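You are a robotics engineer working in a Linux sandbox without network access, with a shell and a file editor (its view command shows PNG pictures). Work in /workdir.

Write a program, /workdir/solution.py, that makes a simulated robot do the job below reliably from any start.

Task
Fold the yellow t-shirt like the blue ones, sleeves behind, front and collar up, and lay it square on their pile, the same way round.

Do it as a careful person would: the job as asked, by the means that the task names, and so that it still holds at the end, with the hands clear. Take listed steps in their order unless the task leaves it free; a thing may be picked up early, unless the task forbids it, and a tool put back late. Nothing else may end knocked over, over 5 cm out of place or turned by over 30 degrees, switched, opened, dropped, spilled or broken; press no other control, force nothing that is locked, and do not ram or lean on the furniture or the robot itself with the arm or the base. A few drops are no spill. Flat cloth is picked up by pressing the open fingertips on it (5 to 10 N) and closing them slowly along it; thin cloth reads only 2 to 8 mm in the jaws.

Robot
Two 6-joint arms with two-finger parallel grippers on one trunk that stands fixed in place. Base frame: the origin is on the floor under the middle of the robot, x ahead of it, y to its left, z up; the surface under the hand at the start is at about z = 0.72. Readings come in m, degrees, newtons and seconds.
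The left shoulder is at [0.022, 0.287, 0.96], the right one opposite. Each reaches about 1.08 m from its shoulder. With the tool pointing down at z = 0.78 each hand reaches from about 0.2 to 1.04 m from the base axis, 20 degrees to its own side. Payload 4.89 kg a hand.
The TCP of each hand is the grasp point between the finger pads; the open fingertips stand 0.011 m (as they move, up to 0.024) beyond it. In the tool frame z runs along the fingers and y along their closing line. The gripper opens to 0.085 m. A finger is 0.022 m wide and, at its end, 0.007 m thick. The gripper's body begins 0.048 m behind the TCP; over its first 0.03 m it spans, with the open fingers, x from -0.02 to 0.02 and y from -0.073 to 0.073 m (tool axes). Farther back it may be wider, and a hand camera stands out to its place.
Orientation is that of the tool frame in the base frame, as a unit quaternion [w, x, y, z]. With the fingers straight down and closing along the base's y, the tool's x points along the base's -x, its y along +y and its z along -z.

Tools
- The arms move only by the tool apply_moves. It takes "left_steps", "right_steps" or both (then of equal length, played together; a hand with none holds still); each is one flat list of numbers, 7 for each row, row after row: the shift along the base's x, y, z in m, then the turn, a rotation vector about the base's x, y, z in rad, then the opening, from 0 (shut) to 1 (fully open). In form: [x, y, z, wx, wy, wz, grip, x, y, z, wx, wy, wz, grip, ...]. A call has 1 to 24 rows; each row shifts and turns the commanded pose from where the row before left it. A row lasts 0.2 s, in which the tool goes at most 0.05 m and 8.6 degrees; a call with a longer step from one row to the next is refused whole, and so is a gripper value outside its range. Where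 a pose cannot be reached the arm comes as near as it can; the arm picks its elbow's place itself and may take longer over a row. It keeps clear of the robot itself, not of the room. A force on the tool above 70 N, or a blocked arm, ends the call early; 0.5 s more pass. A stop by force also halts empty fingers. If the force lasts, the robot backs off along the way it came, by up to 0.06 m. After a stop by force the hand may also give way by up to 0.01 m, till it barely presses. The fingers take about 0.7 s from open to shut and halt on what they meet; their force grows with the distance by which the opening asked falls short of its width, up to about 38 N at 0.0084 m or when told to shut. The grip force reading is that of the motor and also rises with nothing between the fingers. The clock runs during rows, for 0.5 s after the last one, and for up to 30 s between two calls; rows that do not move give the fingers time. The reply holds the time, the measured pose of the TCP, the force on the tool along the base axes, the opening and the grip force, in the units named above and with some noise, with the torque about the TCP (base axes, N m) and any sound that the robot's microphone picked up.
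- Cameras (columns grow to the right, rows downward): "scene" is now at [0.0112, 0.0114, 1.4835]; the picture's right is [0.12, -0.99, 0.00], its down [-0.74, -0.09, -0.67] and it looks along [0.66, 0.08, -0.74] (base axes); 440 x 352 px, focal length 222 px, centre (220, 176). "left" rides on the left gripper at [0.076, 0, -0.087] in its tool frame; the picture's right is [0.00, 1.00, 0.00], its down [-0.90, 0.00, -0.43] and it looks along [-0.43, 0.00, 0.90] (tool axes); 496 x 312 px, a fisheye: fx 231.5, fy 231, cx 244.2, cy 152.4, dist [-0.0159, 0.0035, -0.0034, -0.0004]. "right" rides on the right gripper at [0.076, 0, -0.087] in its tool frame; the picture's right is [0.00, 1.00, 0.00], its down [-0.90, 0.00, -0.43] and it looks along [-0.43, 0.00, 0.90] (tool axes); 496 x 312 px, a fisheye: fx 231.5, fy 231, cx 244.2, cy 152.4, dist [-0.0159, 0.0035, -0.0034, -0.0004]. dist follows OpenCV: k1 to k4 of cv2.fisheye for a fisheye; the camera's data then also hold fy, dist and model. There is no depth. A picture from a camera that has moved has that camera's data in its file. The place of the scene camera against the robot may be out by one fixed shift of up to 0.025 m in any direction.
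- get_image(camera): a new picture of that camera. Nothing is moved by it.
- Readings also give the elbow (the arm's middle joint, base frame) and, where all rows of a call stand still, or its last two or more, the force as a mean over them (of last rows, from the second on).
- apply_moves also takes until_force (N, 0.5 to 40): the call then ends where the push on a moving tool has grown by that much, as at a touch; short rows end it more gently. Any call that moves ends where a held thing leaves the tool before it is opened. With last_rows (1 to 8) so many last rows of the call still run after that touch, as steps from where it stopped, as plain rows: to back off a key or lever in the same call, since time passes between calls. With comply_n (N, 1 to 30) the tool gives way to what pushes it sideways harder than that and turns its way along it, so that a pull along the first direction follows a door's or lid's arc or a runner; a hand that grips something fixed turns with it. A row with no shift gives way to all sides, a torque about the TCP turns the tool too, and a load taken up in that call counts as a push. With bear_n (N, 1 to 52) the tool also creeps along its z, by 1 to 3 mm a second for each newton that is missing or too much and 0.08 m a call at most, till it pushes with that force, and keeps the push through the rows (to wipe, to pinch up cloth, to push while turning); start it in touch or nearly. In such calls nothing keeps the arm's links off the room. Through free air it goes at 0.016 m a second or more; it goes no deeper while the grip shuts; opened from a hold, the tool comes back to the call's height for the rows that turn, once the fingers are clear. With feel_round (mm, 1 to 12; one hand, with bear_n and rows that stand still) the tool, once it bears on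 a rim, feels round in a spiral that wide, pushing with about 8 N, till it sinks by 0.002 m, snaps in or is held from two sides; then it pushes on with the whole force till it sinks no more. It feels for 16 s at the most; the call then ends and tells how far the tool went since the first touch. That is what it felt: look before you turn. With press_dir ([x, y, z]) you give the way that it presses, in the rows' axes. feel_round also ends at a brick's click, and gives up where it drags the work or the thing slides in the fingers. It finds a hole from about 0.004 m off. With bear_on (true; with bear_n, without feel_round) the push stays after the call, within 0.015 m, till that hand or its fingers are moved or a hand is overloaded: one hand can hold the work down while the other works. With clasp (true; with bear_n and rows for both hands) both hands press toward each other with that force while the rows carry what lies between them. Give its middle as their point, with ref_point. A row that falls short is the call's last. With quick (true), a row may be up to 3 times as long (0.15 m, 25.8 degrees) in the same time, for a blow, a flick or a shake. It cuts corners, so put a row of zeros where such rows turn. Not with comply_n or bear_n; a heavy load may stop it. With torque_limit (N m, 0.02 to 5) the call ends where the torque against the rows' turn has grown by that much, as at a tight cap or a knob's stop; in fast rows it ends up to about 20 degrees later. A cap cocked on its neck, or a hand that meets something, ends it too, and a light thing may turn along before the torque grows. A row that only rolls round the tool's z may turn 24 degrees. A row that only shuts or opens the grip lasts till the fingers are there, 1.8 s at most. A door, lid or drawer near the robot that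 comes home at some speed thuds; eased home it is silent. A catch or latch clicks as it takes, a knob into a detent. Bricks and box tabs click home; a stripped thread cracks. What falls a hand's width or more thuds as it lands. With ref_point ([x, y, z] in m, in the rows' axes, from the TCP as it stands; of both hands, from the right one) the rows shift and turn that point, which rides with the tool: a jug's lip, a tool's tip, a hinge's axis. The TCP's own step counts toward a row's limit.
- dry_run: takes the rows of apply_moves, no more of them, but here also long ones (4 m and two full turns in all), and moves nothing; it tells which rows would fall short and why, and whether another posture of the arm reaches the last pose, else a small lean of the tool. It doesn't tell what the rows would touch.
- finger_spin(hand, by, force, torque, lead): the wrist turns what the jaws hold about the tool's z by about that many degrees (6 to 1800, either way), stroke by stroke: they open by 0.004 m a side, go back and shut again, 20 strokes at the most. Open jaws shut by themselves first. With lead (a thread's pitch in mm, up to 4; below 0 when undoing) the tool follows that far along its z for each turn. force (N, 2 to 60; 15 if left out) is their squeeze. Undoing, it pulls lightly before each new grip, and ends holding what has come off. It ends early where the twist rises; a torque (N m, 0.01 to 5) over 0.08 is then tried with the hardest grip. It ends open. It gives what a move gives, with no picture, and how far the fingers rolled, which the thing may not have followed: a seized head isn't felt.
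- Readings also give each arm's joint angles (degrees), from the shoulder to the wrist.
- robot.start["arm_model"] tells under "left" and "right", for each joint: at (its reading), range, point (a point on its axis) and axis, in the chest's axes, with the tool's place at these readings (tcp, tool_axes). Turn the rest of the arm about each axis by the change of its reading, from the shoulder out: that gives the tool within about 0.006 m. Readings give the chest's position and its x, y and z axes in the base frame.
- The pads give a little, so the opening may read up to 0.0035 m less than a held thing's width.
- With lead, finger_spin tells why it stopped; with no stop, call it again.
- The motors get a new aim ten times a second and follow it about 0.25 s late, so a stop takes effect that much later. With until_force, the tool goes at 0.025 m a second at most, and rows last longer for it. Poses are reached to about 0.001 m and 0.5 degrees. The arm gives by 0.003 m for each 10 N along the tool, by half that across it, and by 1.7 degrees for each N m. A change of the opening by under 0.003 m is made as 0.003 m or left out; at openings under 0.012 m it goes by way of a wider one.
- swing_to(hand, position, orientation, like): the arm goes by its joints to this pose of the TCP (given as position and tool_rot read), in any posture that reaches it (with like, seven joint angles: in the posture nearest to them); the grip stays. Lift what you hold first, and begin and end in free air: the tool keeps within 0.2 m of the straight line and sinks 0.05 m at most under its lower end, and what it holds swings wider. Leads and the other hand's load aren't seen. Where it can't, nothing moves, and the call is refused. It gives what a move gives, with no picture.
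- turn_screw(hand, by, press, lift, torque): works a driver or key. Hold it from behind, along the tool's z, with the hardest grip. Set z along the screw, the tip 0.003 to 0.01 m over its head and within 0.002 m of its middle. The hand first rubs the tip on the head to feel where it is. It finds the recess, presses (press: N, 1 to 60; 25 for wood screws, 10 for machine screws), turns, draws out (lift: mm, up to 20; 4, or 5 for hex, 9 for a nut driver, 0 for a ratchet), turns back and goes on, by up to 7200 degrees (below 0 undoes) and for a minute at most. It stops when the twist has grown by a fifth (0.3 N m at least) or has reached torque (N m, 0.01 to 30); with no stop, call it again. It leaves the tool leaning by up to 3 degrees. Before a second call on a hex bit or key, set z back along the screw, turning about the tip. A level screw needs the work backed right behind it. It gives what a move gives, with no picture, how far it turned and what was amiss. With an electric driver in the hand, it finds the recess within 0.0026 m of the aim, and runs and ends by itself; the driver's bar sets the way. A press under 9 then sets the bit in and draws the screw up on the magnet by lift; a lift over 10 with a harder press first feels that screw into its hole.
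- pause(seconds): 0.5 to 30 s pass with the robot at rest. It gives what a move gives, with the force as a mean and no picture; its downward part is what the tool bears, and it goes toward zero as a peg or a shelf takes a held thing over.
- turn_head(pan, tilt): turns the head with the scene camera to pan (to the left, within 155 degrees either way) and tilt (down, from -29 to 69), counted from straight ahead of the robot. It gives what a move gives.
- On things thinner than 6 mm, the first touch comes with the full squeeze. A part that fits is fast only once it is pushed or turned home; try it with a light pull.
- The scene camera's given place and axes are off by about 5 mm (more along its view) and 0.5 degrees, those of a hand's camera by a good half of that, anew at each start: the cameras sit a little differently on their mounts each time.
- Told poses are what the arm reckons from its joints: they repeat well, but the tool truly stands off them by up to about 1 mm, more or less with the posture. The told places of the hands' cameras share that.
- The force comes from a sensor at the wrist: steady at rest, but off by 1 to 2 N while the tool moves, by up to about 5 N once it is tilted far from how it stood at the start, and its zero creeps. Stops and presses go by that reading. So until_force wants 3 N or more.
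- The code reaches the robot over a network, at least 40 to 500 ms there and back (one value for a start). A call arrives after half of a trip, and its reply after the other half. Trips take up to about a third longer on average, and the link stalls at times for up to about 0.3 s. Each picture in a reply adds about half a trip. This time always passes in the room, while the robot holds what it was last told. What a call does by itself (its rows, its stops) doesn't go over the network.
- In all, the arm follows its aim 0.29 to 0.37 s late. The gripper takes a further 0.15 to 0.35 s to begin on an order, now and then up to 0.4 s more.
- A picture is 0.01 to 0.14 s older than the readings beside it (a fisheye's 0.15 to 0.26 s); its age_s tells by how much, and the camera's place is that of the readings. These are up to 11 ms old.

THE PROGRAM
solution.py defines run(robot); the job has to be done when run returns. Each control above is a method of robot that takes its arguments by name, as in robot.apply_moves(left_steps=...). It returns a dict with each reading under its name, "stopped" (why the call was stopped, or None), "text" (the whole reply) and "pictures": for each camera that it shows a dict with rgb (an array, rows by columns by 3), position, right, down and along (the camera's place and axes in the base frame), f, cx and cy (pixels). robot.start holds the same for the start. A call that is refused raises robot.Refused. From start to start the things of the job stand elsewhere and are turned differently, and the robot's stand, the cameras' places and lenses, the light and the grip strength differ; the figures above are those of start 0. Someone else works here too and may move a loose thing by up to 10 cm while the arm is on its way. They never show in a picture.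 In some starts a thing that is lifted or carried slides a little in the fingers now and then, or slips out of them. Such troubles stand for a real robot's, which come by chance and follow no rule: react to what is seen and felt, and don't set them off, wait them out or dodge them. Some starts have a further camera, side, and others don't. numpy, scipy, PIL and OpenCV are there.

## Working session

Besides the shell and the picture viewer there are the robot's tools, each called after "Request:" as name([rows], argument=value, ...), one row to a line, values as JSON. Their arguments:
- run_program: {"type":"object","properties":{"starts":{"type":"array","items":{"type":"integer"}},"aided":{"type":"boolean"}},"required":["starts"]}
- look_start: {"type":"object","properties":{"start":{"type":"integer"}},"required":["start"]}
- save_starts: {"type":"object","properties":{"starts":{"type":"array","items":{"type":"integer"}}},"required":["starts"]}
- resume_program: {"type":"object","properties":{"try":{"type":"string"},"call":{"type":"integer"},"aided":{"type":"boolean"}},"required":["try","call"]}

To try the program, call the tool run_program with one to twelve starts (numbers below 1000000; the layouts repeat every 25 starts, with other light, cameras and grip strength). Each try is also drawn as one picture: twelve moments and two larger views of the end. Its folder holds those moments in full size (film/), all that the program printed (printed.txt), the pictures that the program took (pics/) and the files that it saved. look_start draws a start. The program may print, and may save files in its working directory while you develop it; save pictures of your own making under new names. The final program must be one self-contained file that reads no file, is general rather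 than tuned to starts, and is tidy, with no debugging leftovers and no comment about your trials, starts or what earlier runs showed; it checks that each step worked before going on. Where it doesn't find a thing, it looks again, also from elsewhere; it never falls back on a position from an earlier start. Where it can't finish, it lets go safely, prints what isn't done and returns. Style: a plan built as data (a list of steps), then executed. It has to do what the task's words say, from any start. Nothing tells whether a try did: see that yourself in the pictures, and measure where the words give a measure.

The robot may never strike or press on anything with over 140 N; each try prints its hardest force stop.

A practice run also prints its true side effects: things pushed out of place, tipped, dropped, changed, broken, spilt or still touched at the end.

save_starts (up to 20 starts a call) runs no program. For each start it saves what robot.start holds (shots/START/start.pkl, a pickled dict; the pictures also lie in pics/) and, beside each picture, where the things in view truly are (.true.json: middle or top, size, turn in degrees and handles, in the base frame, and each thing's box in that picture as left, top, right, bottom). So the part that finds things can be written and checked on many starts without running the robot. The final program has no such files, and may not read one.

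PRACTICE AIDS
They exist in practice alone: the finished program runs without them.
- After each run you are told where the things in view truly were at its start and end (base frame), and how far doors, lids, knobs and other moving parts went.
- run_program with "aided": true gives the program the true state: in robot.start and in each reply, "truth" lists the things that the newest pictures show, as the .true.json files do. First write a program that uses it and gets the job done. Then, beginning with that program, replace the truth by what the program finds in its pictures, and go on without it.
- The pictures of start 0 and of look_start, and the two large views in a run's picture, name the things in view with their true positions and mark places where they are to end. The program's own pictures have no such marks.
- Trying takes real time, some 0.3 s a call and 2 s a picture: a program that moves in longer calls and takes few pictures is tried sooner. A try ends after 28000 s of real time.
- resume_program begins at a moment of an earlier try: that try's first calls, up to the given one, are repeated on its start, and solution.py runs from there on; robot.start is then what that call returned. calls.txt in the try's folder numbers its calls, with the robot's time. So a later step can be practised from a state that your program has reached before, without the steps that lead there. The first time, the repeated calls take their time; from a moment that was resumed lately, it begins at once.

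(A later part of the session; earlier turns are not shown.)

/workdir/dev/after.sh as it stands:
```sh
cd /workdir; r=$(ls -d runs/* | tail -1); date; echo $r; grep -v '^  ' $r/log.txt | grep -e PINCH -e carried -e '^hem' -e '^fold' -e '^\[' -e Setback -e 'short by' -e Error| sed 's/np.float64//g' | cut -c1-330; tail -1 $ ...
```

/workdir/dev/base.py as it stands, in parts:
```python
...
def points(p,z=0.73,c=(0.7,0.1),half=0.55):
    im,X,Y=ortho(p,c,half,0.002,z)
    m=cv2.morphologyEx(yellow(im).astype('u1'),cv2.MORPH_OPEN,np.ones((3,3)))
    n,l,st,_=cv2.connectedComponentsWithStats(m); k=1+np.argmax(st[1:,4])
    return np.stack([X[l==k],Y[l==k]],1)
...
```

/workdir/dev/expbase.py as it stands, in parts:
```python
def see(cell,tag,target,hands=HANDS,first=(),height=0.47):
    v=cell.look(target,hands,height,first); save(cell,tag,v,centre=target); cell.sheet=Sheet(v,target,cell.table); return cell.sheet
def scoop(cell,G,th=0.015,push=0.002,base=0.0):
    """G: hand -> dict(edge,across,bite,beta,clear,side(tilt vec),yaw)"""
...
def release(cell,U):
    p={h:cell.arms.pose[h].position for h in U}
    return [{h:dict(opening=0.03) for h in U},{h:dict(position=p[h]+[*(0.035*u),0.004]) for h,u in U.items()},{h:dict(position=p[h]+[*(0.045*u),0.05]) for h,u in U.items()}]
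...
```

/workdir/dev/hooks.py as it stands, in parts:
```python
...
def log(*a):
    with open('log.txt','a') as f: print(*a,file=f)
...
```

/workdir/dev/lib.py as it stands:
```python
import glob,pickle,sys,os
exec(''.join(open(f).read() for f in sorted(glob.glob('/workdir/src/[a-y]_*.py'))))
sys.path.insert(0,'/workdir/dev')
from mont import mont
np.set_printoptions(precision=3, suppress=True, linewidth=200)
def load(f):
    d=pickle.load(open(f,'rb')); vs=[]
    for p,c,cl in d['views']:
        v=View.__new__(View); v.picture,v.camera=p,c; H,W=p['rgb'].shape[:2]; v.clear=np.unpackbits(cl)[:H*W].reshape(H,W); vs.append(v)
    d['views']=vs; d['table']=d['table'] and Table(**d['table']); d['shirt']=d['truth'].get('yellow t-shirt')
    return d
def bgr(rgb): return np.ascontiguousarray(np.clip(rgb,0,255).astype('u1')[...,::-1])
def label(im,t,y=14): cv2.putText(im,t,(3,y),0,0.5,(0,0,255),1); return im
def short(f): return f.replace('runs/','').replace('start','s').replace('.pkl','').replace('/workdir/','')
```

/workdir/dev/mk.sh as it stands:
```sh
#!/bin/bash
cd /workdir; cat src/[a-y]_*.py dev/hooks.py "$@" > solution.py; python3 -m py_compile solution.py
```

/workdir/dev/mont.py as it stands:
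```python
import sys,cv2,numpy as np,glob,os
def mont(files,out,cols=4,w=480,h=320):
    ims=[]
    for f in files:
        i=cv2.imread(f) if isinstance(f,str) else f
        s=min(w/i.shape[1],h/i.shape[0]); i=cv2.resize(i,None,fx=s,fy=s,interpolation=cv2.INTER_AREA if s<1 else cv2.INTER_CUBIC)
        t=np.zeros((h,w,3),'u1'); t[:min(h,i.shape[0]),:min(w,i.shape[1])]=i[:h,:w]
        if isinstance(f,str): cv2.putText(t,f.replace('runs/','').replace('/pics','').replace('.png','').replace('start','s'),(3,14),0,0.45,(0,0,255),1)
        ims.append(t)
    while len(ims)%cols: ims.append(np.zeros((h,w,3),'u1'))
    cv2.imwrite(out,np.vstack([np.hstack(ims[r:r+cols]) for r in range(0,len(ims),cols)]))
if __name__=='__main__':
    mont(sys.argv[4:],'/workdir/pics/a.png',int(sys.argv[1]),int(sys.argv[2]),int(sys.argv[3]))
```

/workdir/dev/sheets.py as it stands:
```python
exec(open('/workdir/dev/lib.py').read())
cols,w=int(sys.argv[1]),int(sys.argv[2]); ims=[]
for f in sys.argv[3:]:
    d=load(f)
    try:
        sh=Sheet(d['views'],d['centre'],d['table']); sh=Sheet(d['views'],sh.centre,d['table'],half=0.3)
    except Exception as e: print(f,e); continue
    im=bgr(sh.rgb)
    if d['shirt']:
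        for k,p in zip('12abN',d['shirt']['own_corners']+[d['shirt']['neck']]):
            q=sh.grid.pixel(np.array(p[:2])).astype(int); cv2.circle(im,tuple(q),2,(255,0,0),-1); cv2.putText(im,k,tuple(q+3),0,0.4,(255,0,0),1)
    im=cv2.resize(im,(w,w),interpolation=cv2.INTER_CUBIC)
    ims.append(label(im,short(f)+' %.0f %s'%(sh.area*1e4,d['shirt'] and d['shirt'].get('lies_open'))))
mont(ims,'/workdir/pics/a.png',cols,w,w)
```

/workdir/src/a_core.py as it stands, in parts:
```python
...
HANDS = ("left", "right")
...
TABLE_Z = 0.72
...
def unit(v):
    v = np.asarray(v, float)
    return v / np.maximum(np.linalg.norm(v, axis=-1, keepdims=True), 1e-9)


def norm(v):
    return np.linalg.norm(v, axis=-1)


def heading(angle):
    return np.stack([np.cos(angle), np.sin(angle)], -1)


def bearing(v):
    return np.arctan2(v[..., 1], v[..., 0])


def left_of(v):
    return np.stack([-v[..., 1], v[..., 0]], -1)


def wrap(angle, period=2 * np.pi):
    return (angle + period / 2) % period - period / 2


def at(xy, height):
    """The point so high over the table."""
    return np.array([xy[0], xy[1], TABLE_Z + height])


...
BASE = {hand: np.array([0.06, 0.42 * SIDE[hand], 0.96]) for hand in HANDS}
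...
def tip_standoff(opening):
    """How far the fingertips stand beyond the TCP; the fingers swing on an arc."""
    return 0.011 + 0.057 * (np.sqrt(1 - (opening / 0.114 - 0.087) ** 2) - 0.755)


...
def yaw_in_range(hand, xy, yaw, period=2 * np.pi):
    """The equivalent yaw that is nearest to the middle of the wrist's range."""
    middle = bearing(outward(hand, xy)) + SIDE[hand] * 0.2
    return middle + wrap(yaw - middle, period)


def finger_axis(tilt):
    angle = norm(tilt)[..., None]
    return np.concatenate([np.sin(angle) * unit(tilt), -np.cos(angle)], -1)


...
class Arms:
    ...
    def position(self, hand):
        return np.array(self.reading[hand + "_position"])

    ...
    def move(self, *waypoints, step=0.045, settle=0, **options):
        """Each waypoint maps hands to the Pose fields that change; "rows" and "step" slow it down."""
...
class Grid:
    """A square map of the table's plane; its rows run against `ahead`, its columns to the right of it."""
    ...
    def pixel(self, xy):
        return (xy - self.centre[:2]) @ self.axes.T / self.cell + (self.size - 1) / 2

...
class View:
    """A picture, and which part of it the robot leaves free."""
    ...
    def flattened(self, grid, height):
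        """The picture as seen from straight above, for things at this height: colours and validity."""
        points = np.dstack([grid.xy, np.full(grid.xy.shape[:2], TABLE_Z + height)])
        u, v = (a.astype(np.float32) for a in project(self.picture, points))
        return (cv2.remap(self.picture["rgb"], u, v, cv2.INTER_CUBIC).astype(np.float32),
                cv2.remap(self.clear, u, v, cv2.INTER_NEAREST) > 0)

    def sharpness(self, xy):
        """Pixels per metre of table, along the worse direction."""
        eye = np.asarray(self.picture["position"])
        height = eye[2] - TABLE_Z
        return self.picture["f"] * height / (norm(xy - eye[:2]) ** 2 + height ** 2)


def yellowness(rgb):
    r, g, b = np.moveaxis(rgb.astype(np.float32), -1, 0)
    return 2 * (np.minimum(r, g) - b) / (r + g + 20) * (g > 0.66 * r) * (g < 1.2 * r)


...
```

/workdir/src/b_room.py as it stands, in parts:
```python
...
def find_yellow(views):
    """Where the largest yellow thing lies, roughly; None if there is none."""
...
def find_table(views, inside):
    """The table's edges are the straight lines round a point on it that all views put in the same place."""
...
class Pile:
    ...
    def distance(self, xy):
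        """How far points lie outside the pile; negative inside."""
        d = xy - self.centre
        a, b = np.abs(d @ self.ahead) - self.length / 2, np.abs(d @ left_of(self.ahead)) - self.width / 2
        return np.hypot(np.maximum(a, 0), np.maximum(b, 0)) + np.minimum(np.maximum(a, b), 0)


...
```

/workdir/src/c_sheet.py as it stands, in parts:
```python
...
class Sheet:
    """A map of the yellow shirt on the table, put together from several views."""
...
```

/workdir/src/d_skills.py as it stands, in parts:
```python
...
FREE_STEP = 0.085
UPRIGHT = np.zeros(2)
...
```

View /workdir/pics/a.png

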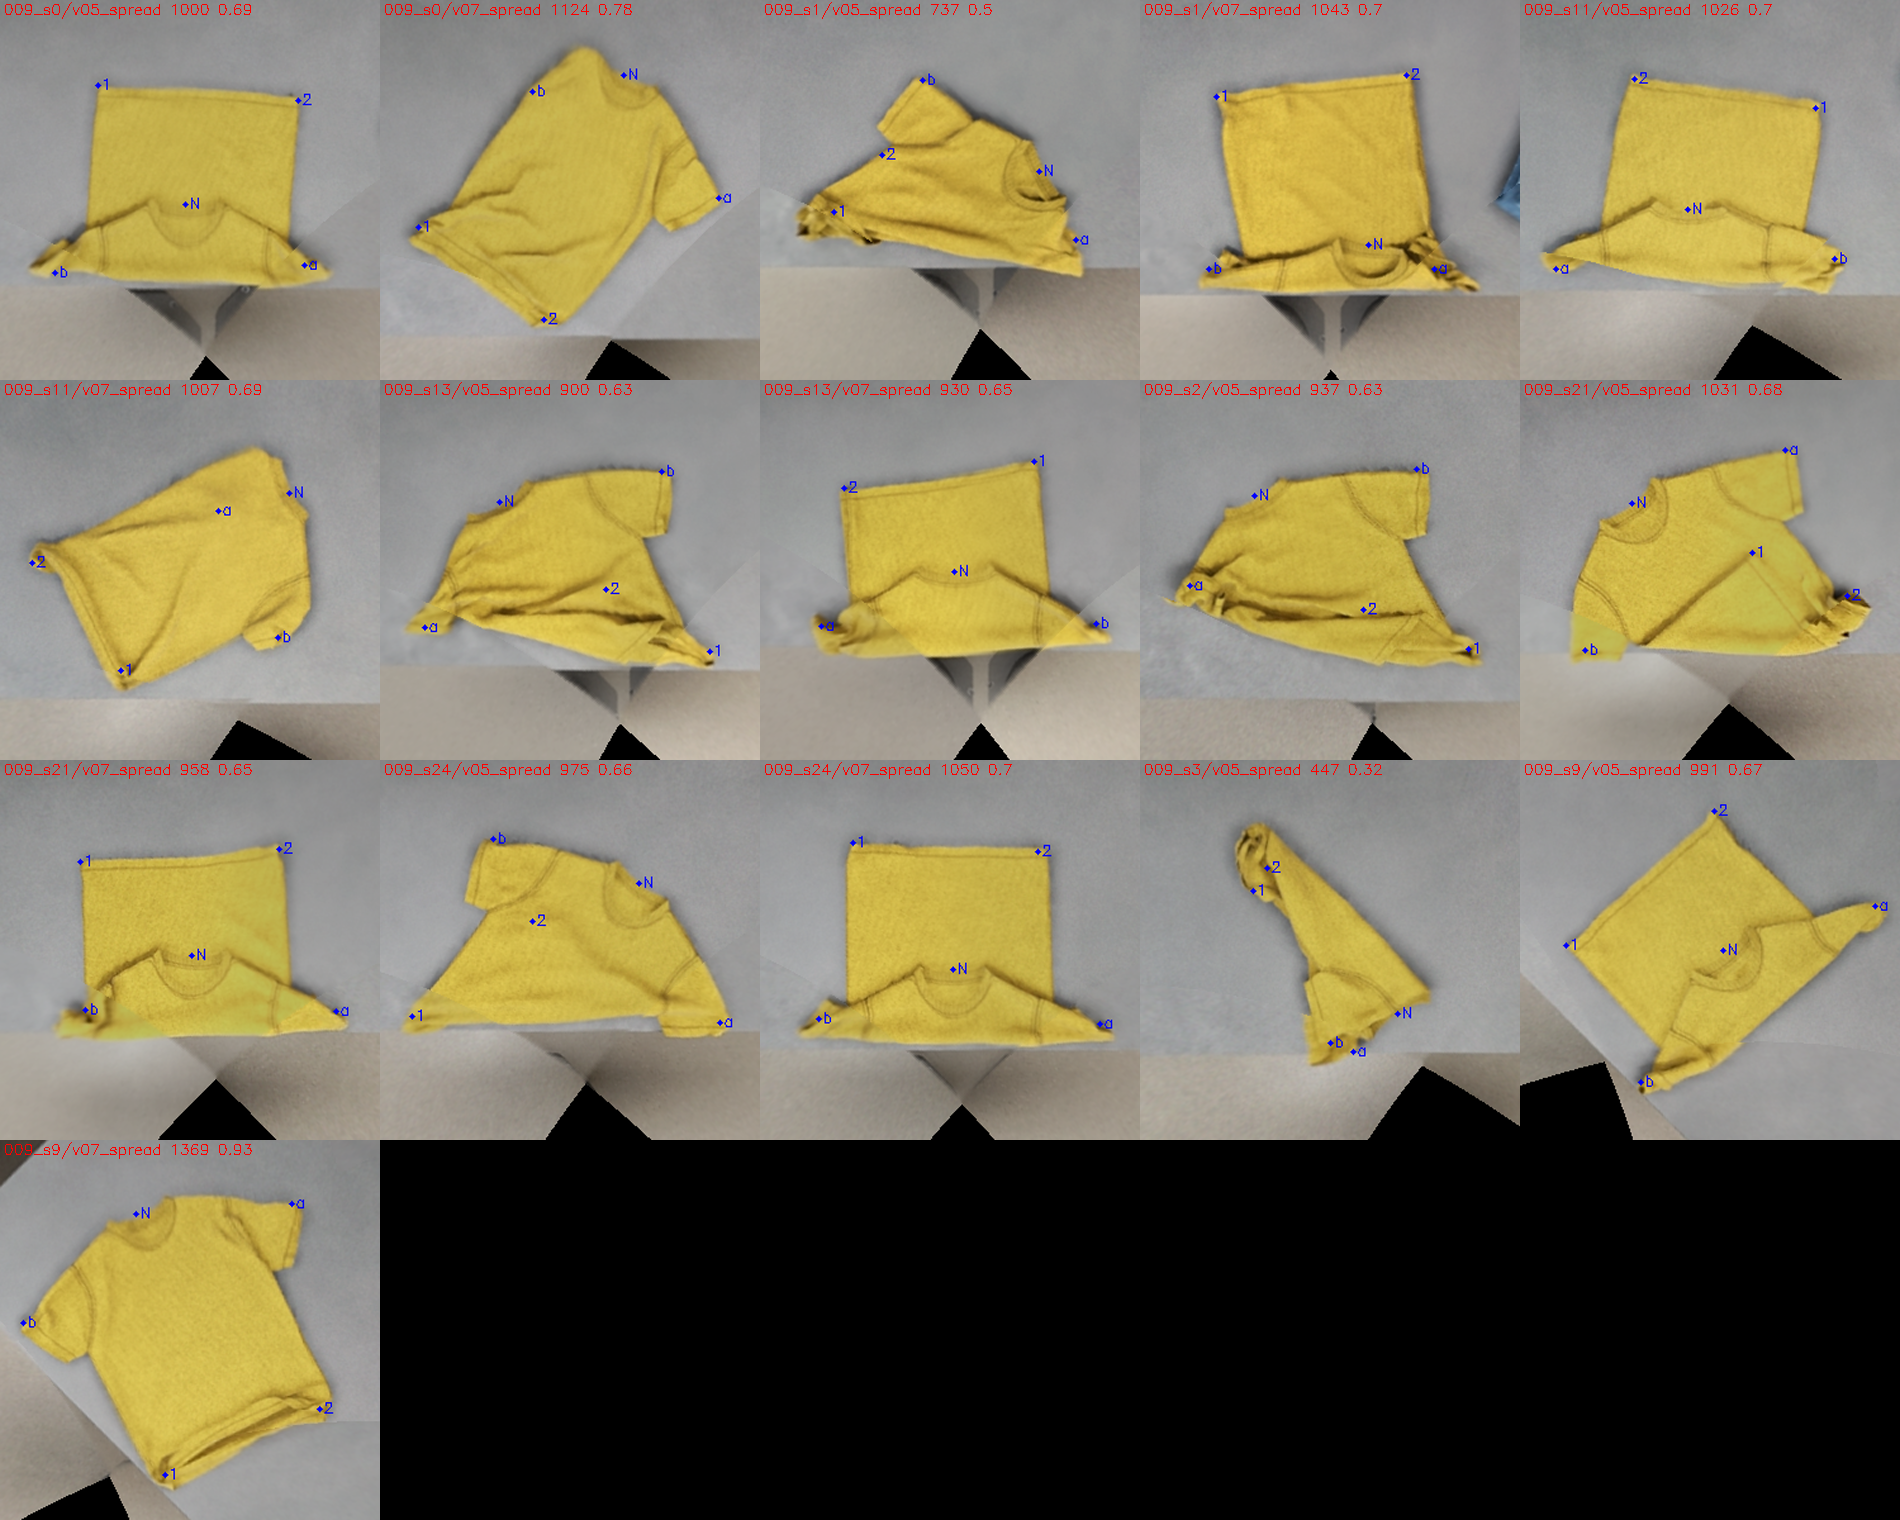

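View /workdir/start0/pics/000_scene.png

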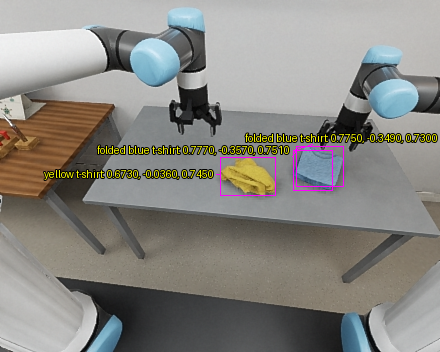

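```bash
cd /workdir && cat > dev/exp9.py <<'E'
def rect(sh,guess):
    (cx,cy),(w,l),an=cv2.minAreaRect((sh.points*1000).astype('f4')); d=heading(bearing(guess)+wrap(np.radians(an)-bearing(guess),np.pi/2))
    a,b=sh.points@d,sh.points@left_of(d); a0,a1=np.percentile(a,[2,98]); b0,b1=np.percentile(b,[2,98])
    c=d*(a0+a1)/2+left_of(d)*(b0+b1)/2; log('[rect',c,round(np.degrees(bearing(d)),1),round((b1-b0)/.96,3),round((a1-a0)/.96,3),round(sh.area,4)); return c,d,(b1-b0)/.96,(a1-a0)/.96
def slide(cell,h,c,d,c1,turn,force,w=0.08):
    a=cell.arms; y0=yaw_in_range(h,(c+c1)/2,bearing(d)+np.pi/2+turn/2,np.pi)-turn/2
    a.move({h:dict(position=at(c,0.1),yaw=y0,tilt=UPRIGHT,opening=w)},{h:dict(position=at(c,0.05))},step=FREE_STEP)
    a.move({h:dict(position=at(c,0.008))},step=0.02,until_force=force); z=a.position(h)[2]; log('[touch',z-TABLE_Z-tip_standoff(w))
    a.move({h:dict(position=np.array([*c1,z]),yaw=y0+turn)},step=0.025)
    return [{h:dict(position=np.array([*c1,z+0.08]))}]
def body(cell,a,robot):
    N=np.array([0.828,-0.247]); ah=unit(N-np.array([0.469,-0.415])); h='right'; pl=cell.pile
    c,d,w,l=rect(see(cell,'p0',np.array([.68,-.32]),[h],height=0.38),-ah)
    c1=np.array([0.64,-0.42]); t=np.radians(80)
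    c,d,w,l=rect(see(cell,'p1',c1,[h],slide(cell,h,c,d,c1,t,3.0),height=0.38),heading(bearing(d)+t))
    c1=pl.centre-0.38*heading(np.radians(-160)); t=np.radians(-125)
    c,d,w,l=rect(see(cell,'p2',c1,[h],slide(cell,h,c,d,c1,t,3.0),height=0.38),heading(bearing(d)+t))
    e=c+(l/2-0.015)*d+(w/2-0.005)*left_of(d); u=unit(e-c)
    g0=scoop(cell,{h:dict(edge=e,across=-u,bite=0.045,beta=7,yaw=yaw_in_range(h,e,bearing(u)+np.pi/2,np.pi))},th=0.03)[h]
    d1=unit(pl.centre-g0); g1=pl.centre+0.1*d1; tot=norm(g1-g0); g=np.linspace(g0,g1,int(tot/0.03)+2)
    s=np.linspace(tot,0,len(g)); up=np.maximum.accumulate(np.clip((0.16-pl.distance(g))/0.13,0,1))
    z=0.022+(pl.height+np.minimum(0.11,0.012+1.7*s)-0.022)*up; lean=0.2
    W=[{h:dict(position=at(g[i],z[i])-0.024*finger_axis(-lean*min(1,i/4)*d1),tilt=-lean*min(1,i/4)*d1)} for i in range(1,len(g))]
    a.move(*W); log('carried',a.reading[h+'_opening'])
    rect(see(cell,'placed',pl.centre,[h],release(cell,{h:d1}),height=0.40),d)
E
dev/mk.sh dev/expbase.py dev/exp9.py
```

```text
(no output)
```

Request:
resume_program(try="015_start9", call=90, aided=true)

```text
start 9: the program ran to its end; ended at 254 s after 18 calls; force stops 0; side effects: none; picture: runs/021_start9/film.png
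truly, at the start (base frame, m): yellow t-shirt middle [0.36, -0.562, 0.745], its own corners (two of the hem, then the upper outer ends) [[0.313, -0.514, 0.722], [0.341, -0.578, 0.747], [0.403, -0.491, 0.721], [0.289, -0.599, 0.721]], the middle of its top edge [0.461, -0.564, 0.721], 21% lying open
truly, at the end (base frame, m): yellow t-shirt middle [0.238, -0.844, 0.754], its own corners (two of the hem, then the upper outer ends) [[0.378, -0.694, 0.724], [0.255, -0.851, 0.723], [0.129, -0.848, 0.762], [0.258, -0.84, 0.724]], the middle of its top edge [0.088, -0.82, 0.763], 39% lying open; folded blue t-shirt middle [0.148, -0.877, 0.751], turned -149.0 degrees; folded blue t-shirt middle [0.147, -0.875, 0.73], turned -151.0 degrees
wall 205
```

```bash
cd /workdir && dev/after.sh; r=$(ls -d runs/* | tail -1); python3 dev/sheets.py 4 450 $r/v*.pkl; tail -25 $r/log.txt | cut -c1-220
```

```text
[touch 0.005678039259754283
5 224.5 body/slide r[ 0.639 -0.42   0.739] F[0.7 1.  2.3] o80.2 
6 226.7 body/see/look r[ 0.631 -0.42   1.012] F[0.1 0.7 0.4] o85.1 
7 pic right
SAVE 2 p1 {'top_z': 0.759, 'own_corners': [[0.525, -0.469, 0.726], [0.735, -0.455, 0.722], [0.648, -0.452, 0.725], [0.674, -0.449, 0.723]], 'lies_open': 0.36, 'neck': [0.652, -0.532, 0.722]}
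[rect [ 0.634 -0.417] -83.0 0.235 0.234 0.0528
8 229.2 body/slide r[ 0.634 -0.417  0.771] F[0.5 0.6 0.6] o80.2 
9 231.9 body/slide r[ 0.635 -0.417  0.738] F[-0.4  0.5  2.9] o80.2 stopped in row 3 (right hand): the force on the tool changed by as much as was asked; the 
[touch 0.005378039259754205
10 236.2 body/slide r[ 0.505 -0.747  0.739] F[0.4 1.5 2.4] o80.2 
11 239.1 body/see/look r[ 0.498 -0.741  1.012] F[0.1 0.2 0.9] o82.8 
12 pic right
SAVE 3 p2 {'top_z': 0.759, 'own_corners': [[0.515, -0.622, 0.727], [0.43, -0.811, 0.722], [0.47, -0.738, 0.725], [0.459, -0.762, 0.722]], 'lies_open': 0.37, 'neck': [0.4, -0.701, 0.722]}
[rect [ 0.506 -0.746] 156.4 0.236 0.239 0.0543
13 242.0 body/scoop r[ 0.378 -0.801  0.774] F[ 0.4 -0.1  0. ] o56.6 
14 244.6 body/scoop r[ 0.378 -0.802  0.744] F[0.4 1.1 1.5] o56.6 stopped in row 2 (right hand): the force on the tool changed by as much as was asked; the 
touch at 0.0003
15 246.6 body/scoop r[ 0.403 -0.791  0.747] F[-2.6 -1.1 10.7] o4.9 
PINCH [(0.0049, [-2.6, -1.1, 10.7])]
16 250.9 body r[ 0.049 -0.91   0.793] F[1.4 0.6 0.8] o4.6 
carried 0.0046
17 253.5 body/see/look r[ 0.145 -0.864  1.033] F[0.3 0.9 0.2] o85.1 
18 pic right
SAVE 4 placed {'top_z': 0.789, 'own_corners': [[0.378, -0.694, 0.724], [0.255, -0.851, 0.723], [0.129, -0.848, 0.762], [0.258, -0.84, 0.724]], 'lies_open': 0.39, 'neck': [0.088, -0.82, 0.763]}
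[rect [ 0.226 -0.853] -162.8 0.222 0.395 0.0661bash: dev/after.sh: Permission denied
```

View /workdir/pics/a.png

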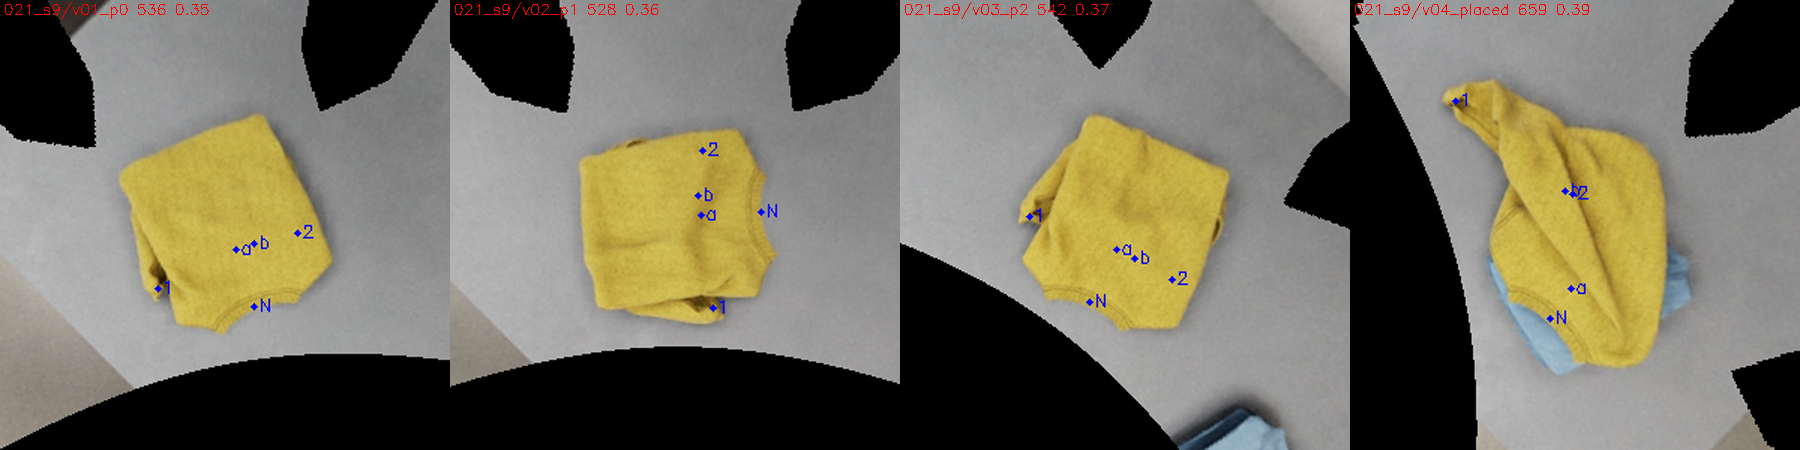

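```bash
cd /workdir && chmod +x dev/after.sh; tail -3 runs/020_start9/calls.txt | cut -c1-150; python3 - <<'E'
s=open('/workdir/dev/exp9.py').read().split('def body')[0]
s=s.replace("force,w=0.08)","force,w=0.08,base=0.042)").replace("at(c,0.1)","at(c,0.1+base)").replace("at(c,0.05)","at(c,0.05+base)").replace("at(c,0.008)","at(c,0.008+base)")
s+='''
def body(cell,a,robot):
    h='right'; pl=cell.pile
    def blue(): log('[blue',[(v['centre'],v['yaw']) for k,v in robot.truth.items() if 'pile' in k])
    c,d,w,l=rect(see(cell,'p0',pl.centre,[h],height=0.38),pl.ahead); blue()
    for sh,t in (((0.0,0.02),-15),((0,-0.02),-45),((0,0),60)):
        c1=c+sh; t=np.radians(t)
        c,d,w,l=rect(see(cell,'p1',c1,[h],slide(cell,h,c,d,c1,t,3.0),height=0.38),heading(bearing(d)+t)); blue()
'''
open('/workdir/dev/exp10.py','w').write(s)
E
dev/mk.sh dev/expbase.py dev/exp10.py
```

```text
101 239.2 s get_image
102 242.1 s apply_moves
103 242.5 s get_image
```

Request:
resume_program(try="020_start9", call=103, aided=true)

```text
start 9: the program ran to its end; ended at 278 s after 17 calls; force stops 0; side effects: none; picture: runs/022_start9/film.png
truly, at the start (base frame, m): yellow t-shirt middle [0.36, -0.562, 0.745], its own corners (two of the hem, then the upper outer ends) [[0.313, -0.514, 0.722], [0.341, -0.578, 0.747], [0.403, -0.491, 0.721], [0.289, -0.599, 0.721]], the middle of its top edge [0.461, -0.564, 0.721], 21% lying open
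truly, at the end (base frame, m): yellow t-shirt middle [0.147, -0.914, 0.767], its own corners (two of the hem, then the upper outer ends) [[0.222, -1.012, 0.724], [0.205, -0.853, 0.763], [0.189, -0.911, 0.781], [0.222, -0.897, 0.763]], the middle of its top edge [0.272, -0.89, 0.76], 33% lying open; folded blue t-shirt middle [0.147, -0.877, 0.751], turned -149.0 degrees; folded blue t-shirt middle [0.147, -0.875, 0.73], turned -151.0 degrees
wall 262
```

```bash
cd /workdir && dev/after.sh; r=$(ls -d runs/* | tail -1); python3 dev/sheets.py 4 450 $r/v*.pkl; grep slide $r/log.txt | cut -c1-100
```

```text
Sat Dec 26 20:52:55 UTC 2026
runs/022_start9
[rect [ 0.152 -0.91 ] -69.4 0.251 0.25 0.0616
[blue [([0.147, -0.877, 0.751], -149.0), ([0.147, -0.875, 0.73], -151.0)]
[touch 0.050478039259754234
[rect [ 0.151 -0.902] -71.6 0.244 0.248 0.0587
[blue [([0.147, -0.877, 0.751], -149.0), ([0.147, -0.875, 0.73], -151.0)]
[touch 0.050378039259754245
[rect [ 0.157 -0.909] -88.5 0.238 0.232 0.0538
[blue [([0.147, -0.877, 0.751], -149.0), ([0.147, -0.875, 0.73], -151.0)]
[touch 0.04957803925975422
[rect [ 0.154 -0.912] 4.7 0.233 0.244 0.0532
[blue [([0.147, -0.877, 0.751], -149.0), ([0.147, -0.875, 0.73], -151.0)]
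120 277.9 s get_image
3 247.5 body/slide r[ 0.152 -0.91   0.812] F[0.  0.6 1. ] o81.3 
4 250.1 body/slide r[ 0.151 -0.91   0.783] F[0.  1.1 3.6] o80.6 stopped in row 3 (right hand): the f
5 251.7 body/slide r[ 0.152 -0.89   0.784] F[ 0.4 -1.5  2.6] o80.9 
8 258.3 body/slide r[ 0.151 -0.902  0.812] F[0.1 0.7 0.1] o81.3 
9 260.8 body/slide r[ 0.151 -0.902  0.783] F[0.8 0.9 3.3] o80.6 stopped in row 3 (right hand): the f
10 263.3 body/slide r[ 0.15  -0.921  0.783] F[-0.1  0.8  2.3] o80.6 
13 269.9 body/slide r[ 0.156 -0.909  0.812] F[ 0.4 -0.2  1. ] o81.3 
14 272.5 body/slide r[ 0.157 -0.909  0.782] F[0.2 0.8 3.4] o80.6 stopped in row 3 (right hand): the 
15 275.3 body/slide r[ 0.157 -0.909  0.782] F[-0.3  0.8  1. ] o80.6 
```

View /workdir/pics/a.png

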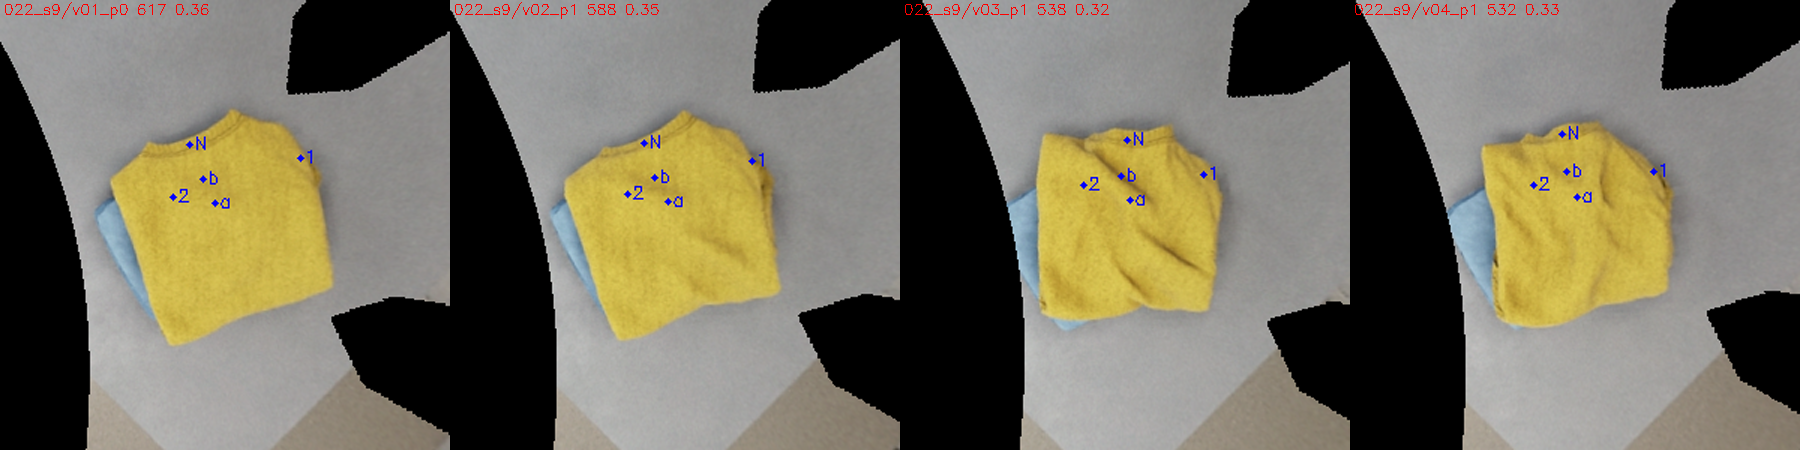

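```bash
cd /workdir && cat > dev/t_layouts.py <<'E'
exec(open('/workdir/dev/lib.py').read())
import json
L={}
for n in range(25):
    st=pickle.load(open(f'shots/{n}/start.pkl','rb'))
    th={}
    for f in glob.glob(f'shots/{n}/pics/*.true.json'):
        for t in json.load(open(f))['things']: th[t['name']+str(round(t['centre'][2],2) if 'blue' in t['name'] else '')]=t
    views=[View(st['pictures'][c],c,st) for c in ('scene','left','right')]
    heap=find_yellow(views); tb=find_table(views,heap)
    b=[t for k,t in th.items() if 'blue' in k]; b=max(b,key=lambda t:t['centre'][2]) if b else None
    others=[k for k in th if 'blue' not in k and 'yellow' not in k]
    if b is None: print(n,'no pile',heap); continue
    c=np.array(b['centre'][:2]); an=np.radians(b['yaw']+90); ah=heading(an); h='right' if norm(c-BASE['right'][:2])<norm(c-BASE['left'][:2])+0.15 else 'left'
    out=[]
    for sg in (1,-1):
        d=unit(0.229*ah+sg*0.189*left_of(ah)); s=c+0.29*d
        out.append([round(min(norm(s-BASE[k][:2]) for k in HANDS),2),round(min(norm(s-0.105*d-BASE[k][:2]) for k in HANDS),2)])
    L[n]=dict(heap=heap,table=tb and vars(tb),pile=c,ahead=ah)
    print(n,'heap',heap.round(2),'tab',tb and (round(np.degrees(bearing(tb.inward))),round(tb.near,2),round(tb.far,2),round(tb.right,2),round(tb.left,2)),'pile',c,round(np.degrees(wrap(an))),'farleft',out[0],'farright',out[1],'other',round(max(norm(c-BASE[k][:2]) for k in HANDS),2),others)
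pickle.dump(L,open('dev/layouts.pkl','wb'))
E
python3 dev/t_layouts.py 2>&1 | sed 's/np.float64//g'
```

```text
0 heap [ 0.68 -0.04] tab (1, (0.48), (1.26), (-0.76), (0.65)) pile [ 0.777 -0.357] -21 farleft [(1.0), (0.9)] farright [(0.88), (0.81)] other 1.06 []
1 heap [0.62 0.04] tab (0, (0.43), (1.21), (-0.71), (0.71)) pile [ 0.639 -0.362] -25 farleft [(0.87), (0.77)] farright [(0.73), (0.67)] other 0.97 []
2 heap [ 0.62 -0.14] tab (1, (0.39), (1.14), (-0.86), (0.54)) pile [ 0.597 -0.465] -15 farleft [(0.8), (0.71)] farright [(0.76), (0.67)] other 1.04 []
3 heap [ 0.8  -0.09] tab (1, (0.58), (1.37), (-0.75), (0.65)) pile [ 0.873 -0.352] 31 farleft [(0.97), (0.91)] farright [(1.1), (1.0)] other 1.12 []
4 heap [ 0.75 -0.18] tab (0, (0.48), (1.23), (-0.9), (0.49)) pile [ 0.691 -0.478] 2 farleft [(0.86), (0.77)] farright [(0.89), (0.8)] other 1.1 []
5 heap [ 0.75 -0.13] tab (0, (0.48), (1.26), (-0.9), (0.51)) pile [ 0.783 -0.517] 26 farleft [(0.86), (0.8)] farright [(1.02), (0.91)] other 1.18 []
6 heap [ 0.75 -0.18] tab (0, (0.53), (1.29), (-0.9), (0.51)) pile [ 0.752 -0.49 ] -18 farleft [(0.96), (0.86)] farright [(0.9), (0.82)] other 1.14 []
7 no pile [0.511 0.353]
8 heap [ 0.72 -0.01] tab (0, (0.53), (1.28), (-0.7), (0.7)) pile [ 0.79  -0.296] 26 farleft [(0.93), (0.86)] farright [(1.01), (0.91)] other 1.02 []
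9 no pile [ 0.374 -0.555]
10 no pile [0.617 0.404]
11 heap [0.74 0.08] tab (0, (0.58), (1.34), (-0.65), (0.76)) pile [ 0.875 -0.227] 24 farleft [(1.02), (0.97)] farright [(1.1), (1.0)] other 1.04 []
12 heap [0.49 0.46] tab (45, (0.48), (1.23), (-0.57), (0.53)) pile [0.756 0.297] 29 farleft [(0.82), (0.77)] farright [(1.0), (0.89)] other 1.0 []
13 heap [ 0.69 -0.15] tab (0, (0.43), (1.21), (-0.91), (0.5)) pile [ 0.716 -0.639] 30 farleft [(0.76), (0.72)] farright [(0.98), (0.87)] other 1.25 []
14 heap [ 0.75 -0.16] tab (0, (0.48), (1.25), (-0.86), (0.54)) pile [ 0.735 -0.449] 22 farleft [(0.84), (0.77)] farright [(0.96), (0.86)] other 1.1 []
15 heap [ 0.65 -0.08] tab (0, (0.48), (1.25), (-0.85), (0.58)) pile [ 0.671 -0.567] 10 farleft [(0.8), (0.73)] farright [(0.91), (0.81)] other 1.16 []
16 no pile [ 0.428 -0.514]
17 heap [ 0.77 -0.26] tab (0, (0.53), (1.29), (-0.9), (0.5)) pile [ 0.831 -0.511] 15 farleft [(0.95), (0.88)] farright [(1.06), (0.95)] other 1.21 []
18 heap [ 0.74 -0.2 ] tab (0, (0.48), (1.26), (-0.9), (0.51)) pile [ 0.717 -0.538] 15 farleft [(0.83), (0.77)] farright [(0.95), (0.85)] other 1.16 []
19 heap [ 0.74 -0.19] tab (0, (0.48), (1.25), (-0.95), (0.46)) pile [ 0.704 -0.576] -24 farleft [(0.93), (0.83)] farright [(0.88), (0.79)] other 1.19 []
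20 heap [ 0.8  -0.22] tab (0, (0.53), (1.32), (-0.95), (0.65)) pile [ 0.793 -0.619] -13 farleft [(0.99), (0.91)] farright [(1.01), (0.91)] other 1.27 []
21 heap [ 0.86 -0.23] tab (0, (0.58), (1.35), (-0.96), (0.45)) pile [ 0.799 -0.661] -23 farleft [(1.03), (0.94)] farright [(1.0), (0.92)] other 1.31 []
22 heap [ 0.72 -0.09] tab (0, (0.53), (1.31), (-0.8), (0.61)) pile [ 0.842 -0.456] 12 farleft [(0.98), (0.9)] farright [(1.05), (0.95)] other 1.17 []
23 heap [ 0.78 -0.21] tab (1, (0.53), (1.3), (-0.95), (0.45)) pile [ 0.742 -0.585] 25 farleft [(0.81), (0.76)] farright [(0.99), (0.89)] other 1.21 []
24 heap [ 0.8  -0.13] tab (0, (0.53), (1.29), (-0.85), (0.55)) pile [ 0.727 -0.465] 16 farleft [(0.85), (0.78)] farright [(0.95), (0.85)] other 1.11 []
```

```bash
cd /workdir && cat > dev/t_pile0.py <<'E'
exec(open('/workdir/dev/lib.py').read())
ims=[]
for f in sorted(glob.glob('runs/009_start*/v01_survey.pkl')):
    d=load(f); b=d['truth'].get('pile0.75')
    if not b: print(f,'none'); continue
    c=np.array(b['centre'][:2]); g=Grid(c,0.19,0.002,heading(np.radians(b['yaw']+90)))
    vs=sorted(d['views'],key=lambda v:-v.sharpness(c)*v.flattened(g,0.042)[1].mean())[:2]
    for v in vs:
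        rgb,ok=v.flattened(g,0.042); ims.append(label(bgr(rgb*ok[...,None]),short(f)[4:8]+v.camera+'%d'%v.sharpness(c)))
mont(ims,'pics/a.png',8,190,190)
E
python3 dev/t_pile0.py; python3 -c "
import json;print(json.load(open('/workdir/shots/0/pics/000_scene.true.json')))" | cut -c1-1500
```

```text
runs/009_start10/v01_survey.pkl none
runs/009_start7/v01_survey.pkl none
runs/009_start9/v01_survey.pkl none
{'time_s': 0.0, 'things': [{'name': 'yellow t-shirt', 'centre': [0.673, -0.036, 0.745], 'corners': [[0.641, -0.151, 0.738], [0.798, 0.016, 0.724], [0.69, 0.092, 0.741], [0.583, -0.09, 0.731]], 'top_z': 0.794, 'own_corners': [[0.608, -0.018, 0.722], [0.665, -0.06, 0.747], [0.674, 0.047, 0.721], [0.631, -0.104, 0.721]], 'lies_open': 0.21, 'neck': [0.761, 0.014, 0.721], 'box': [220, 157, 275, 195]}, {'name': 'folded blue t-shirt', 'centre': [0.777, -0.357, 0.751], 'size': [0.189, 0.229, 0.021], 'yaw': -111.0, 'tilt': 0, 'foot_top_z': [0.741, 0.762], 'box': [296, 146, 343, 186]}, {'name': 'folded blue t-shirt', 'centre': [0.775, -0.349, 0.73], 'size': [0.189, 0.229, 0.021], 'yaw': -114.0, 'tilt': 0, 'foot_top_z': [0.718, 0.742], 'box': [293, 150, 332, 190]}]}
```

View /workdir/pics/a.png

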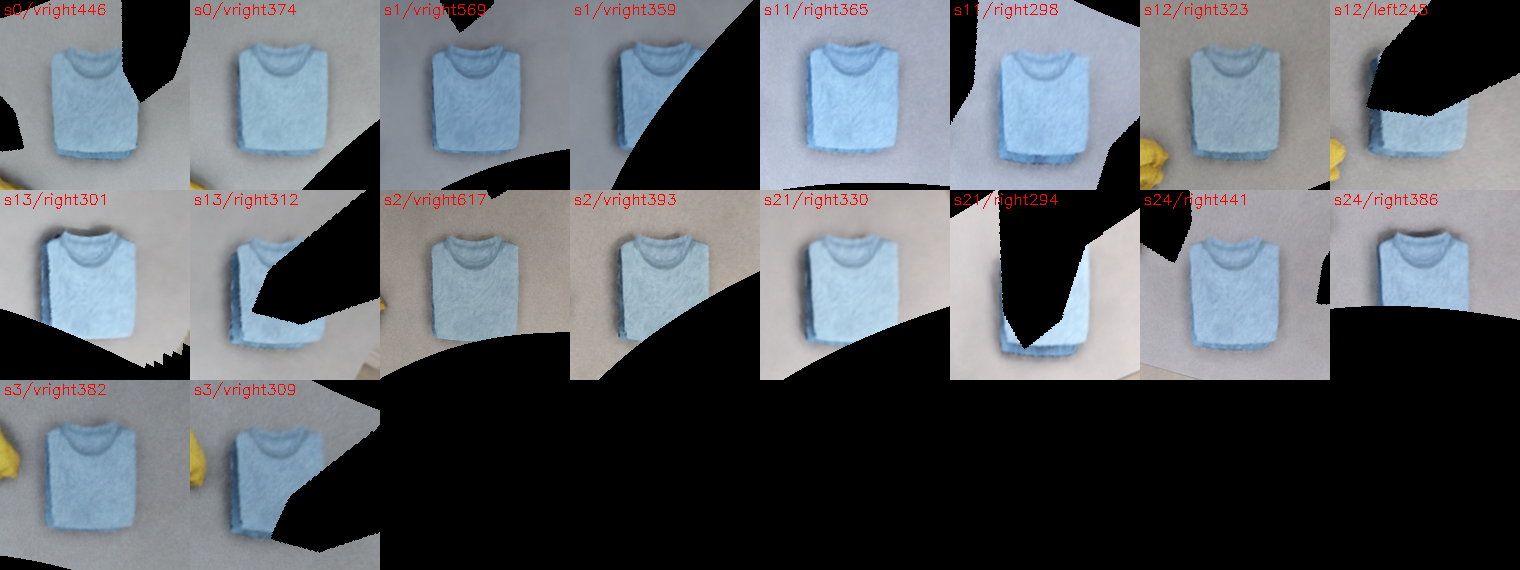

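```bash
cd /workdir && cat > dev/t_ridge.py <<'E'
exec(open('/workdir/dev/lib.py').read())
def ridges(rgb,inside,s=1.3):
    w=inside.astype('f4'); sh=np.log(rgb[...,:2].sum(-1).clip(0)+10).astype('f4')
    f=cv2.GaussianBlur(sh*w,(0,0),s)/(cv2.GaussianBlur(w,(0,0),s)+1e-4)
    xx,yy,xy=(cv2.Sobel(f,cv2.CV_32F,a,b,ksize=3)/4 for a,b in((2,0),(0,2),(1,1)))
    z=((xx-yy)+2j*xy)*(xx+yy>0)*ndimage.binary_erosion(inside,iterations=1)
    return z
ims=[]
for f in sys.argv[1:]:
    d=load(f); sh=Sheet(d['views'],d['centre'],d['table']); g=Grid(sh.centre,0.3,0.002); Z=0; W=1e-30
    for v in d['views']:
        rgb,ok=v.flattened(g,0.005); ins=ndimage.binary_erosion(ok&(yellowness(rgb)>0.4),iterations=1)
        w=ins*(v.sharpness(g.xy)/400)**6; Z=Z+w*ridges(rgb,ins); W=W+w
    Z=Z/W; m=np.abs(Z); print(f,np.percentile(m[m>0],[30,50,70,90,97]))
    hsv=np.dstack([(np.angle(Z)%(2*np.pi))/2/np.pi*180,np.full(m.shape,160),np.clip(m/0.012*255,0,255)]).astype('u1')
    im=cv2.cvtColor(hsv,cv2.COLOR_HSV2BGR); o=g.pixel(sh.outline).astype(int).clip(0,g.size-1); im[o[:,1],o[:,0]]=255
    ims.append(label(cv2.resize(im,(450,450)),short(f)))
mont(ims,'pics/a.png',4,450,450)
E
python3 dev/t_ridge.py runs/009_start{0,1,11,13}/v0[57]_spread.pkl runs/009_start{21,24}/v05_spread.pkl runs/009_start9/v0[57]_spread.pkl
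```

```text
runs/009_start0/v05_spread.pkl [0.001 0.002 0.004 0.008 0.02 ]
runs/009_start0/v07_spread.pkl [0.001 0.002 0.004 0.011 0.022]
runs/009_start1/v05_spread.pkl [0.003 0.005 0.009 0.026 0.055]
runs/009_start1/v07_spread.pkl [0.002 0.003 0.005 0.018 0.068]
runs/009_start11/v05_spread.pkl [0.001 0.002 0.004 0.01  0.024]
runs/009_start11/v07_spread.pkl [0.001 0.002 0.004 0.011 0.023]
runs/009_start13/v05_spread.pkl [0.002 0.003 0.007 0.026 0.051]
runs/009_start13/v07_spread.pkl [0.001 0.002 0.004 0.01  0.026]
runs/009_start21/v05_spread.pkl [0.001 0.003 0.005 0.015 0.031]
runs/009_start24/v05_spread.pkl [0.002 0.003 0.005 0.01  0.019]
runs/009_start9/v05_spread.pkl [0.001 0.003 0.005 0.011 0.023]
runs/009_start9/v07_spread.pkl [0.002 0.003 0.005 0.013 0.028]
```

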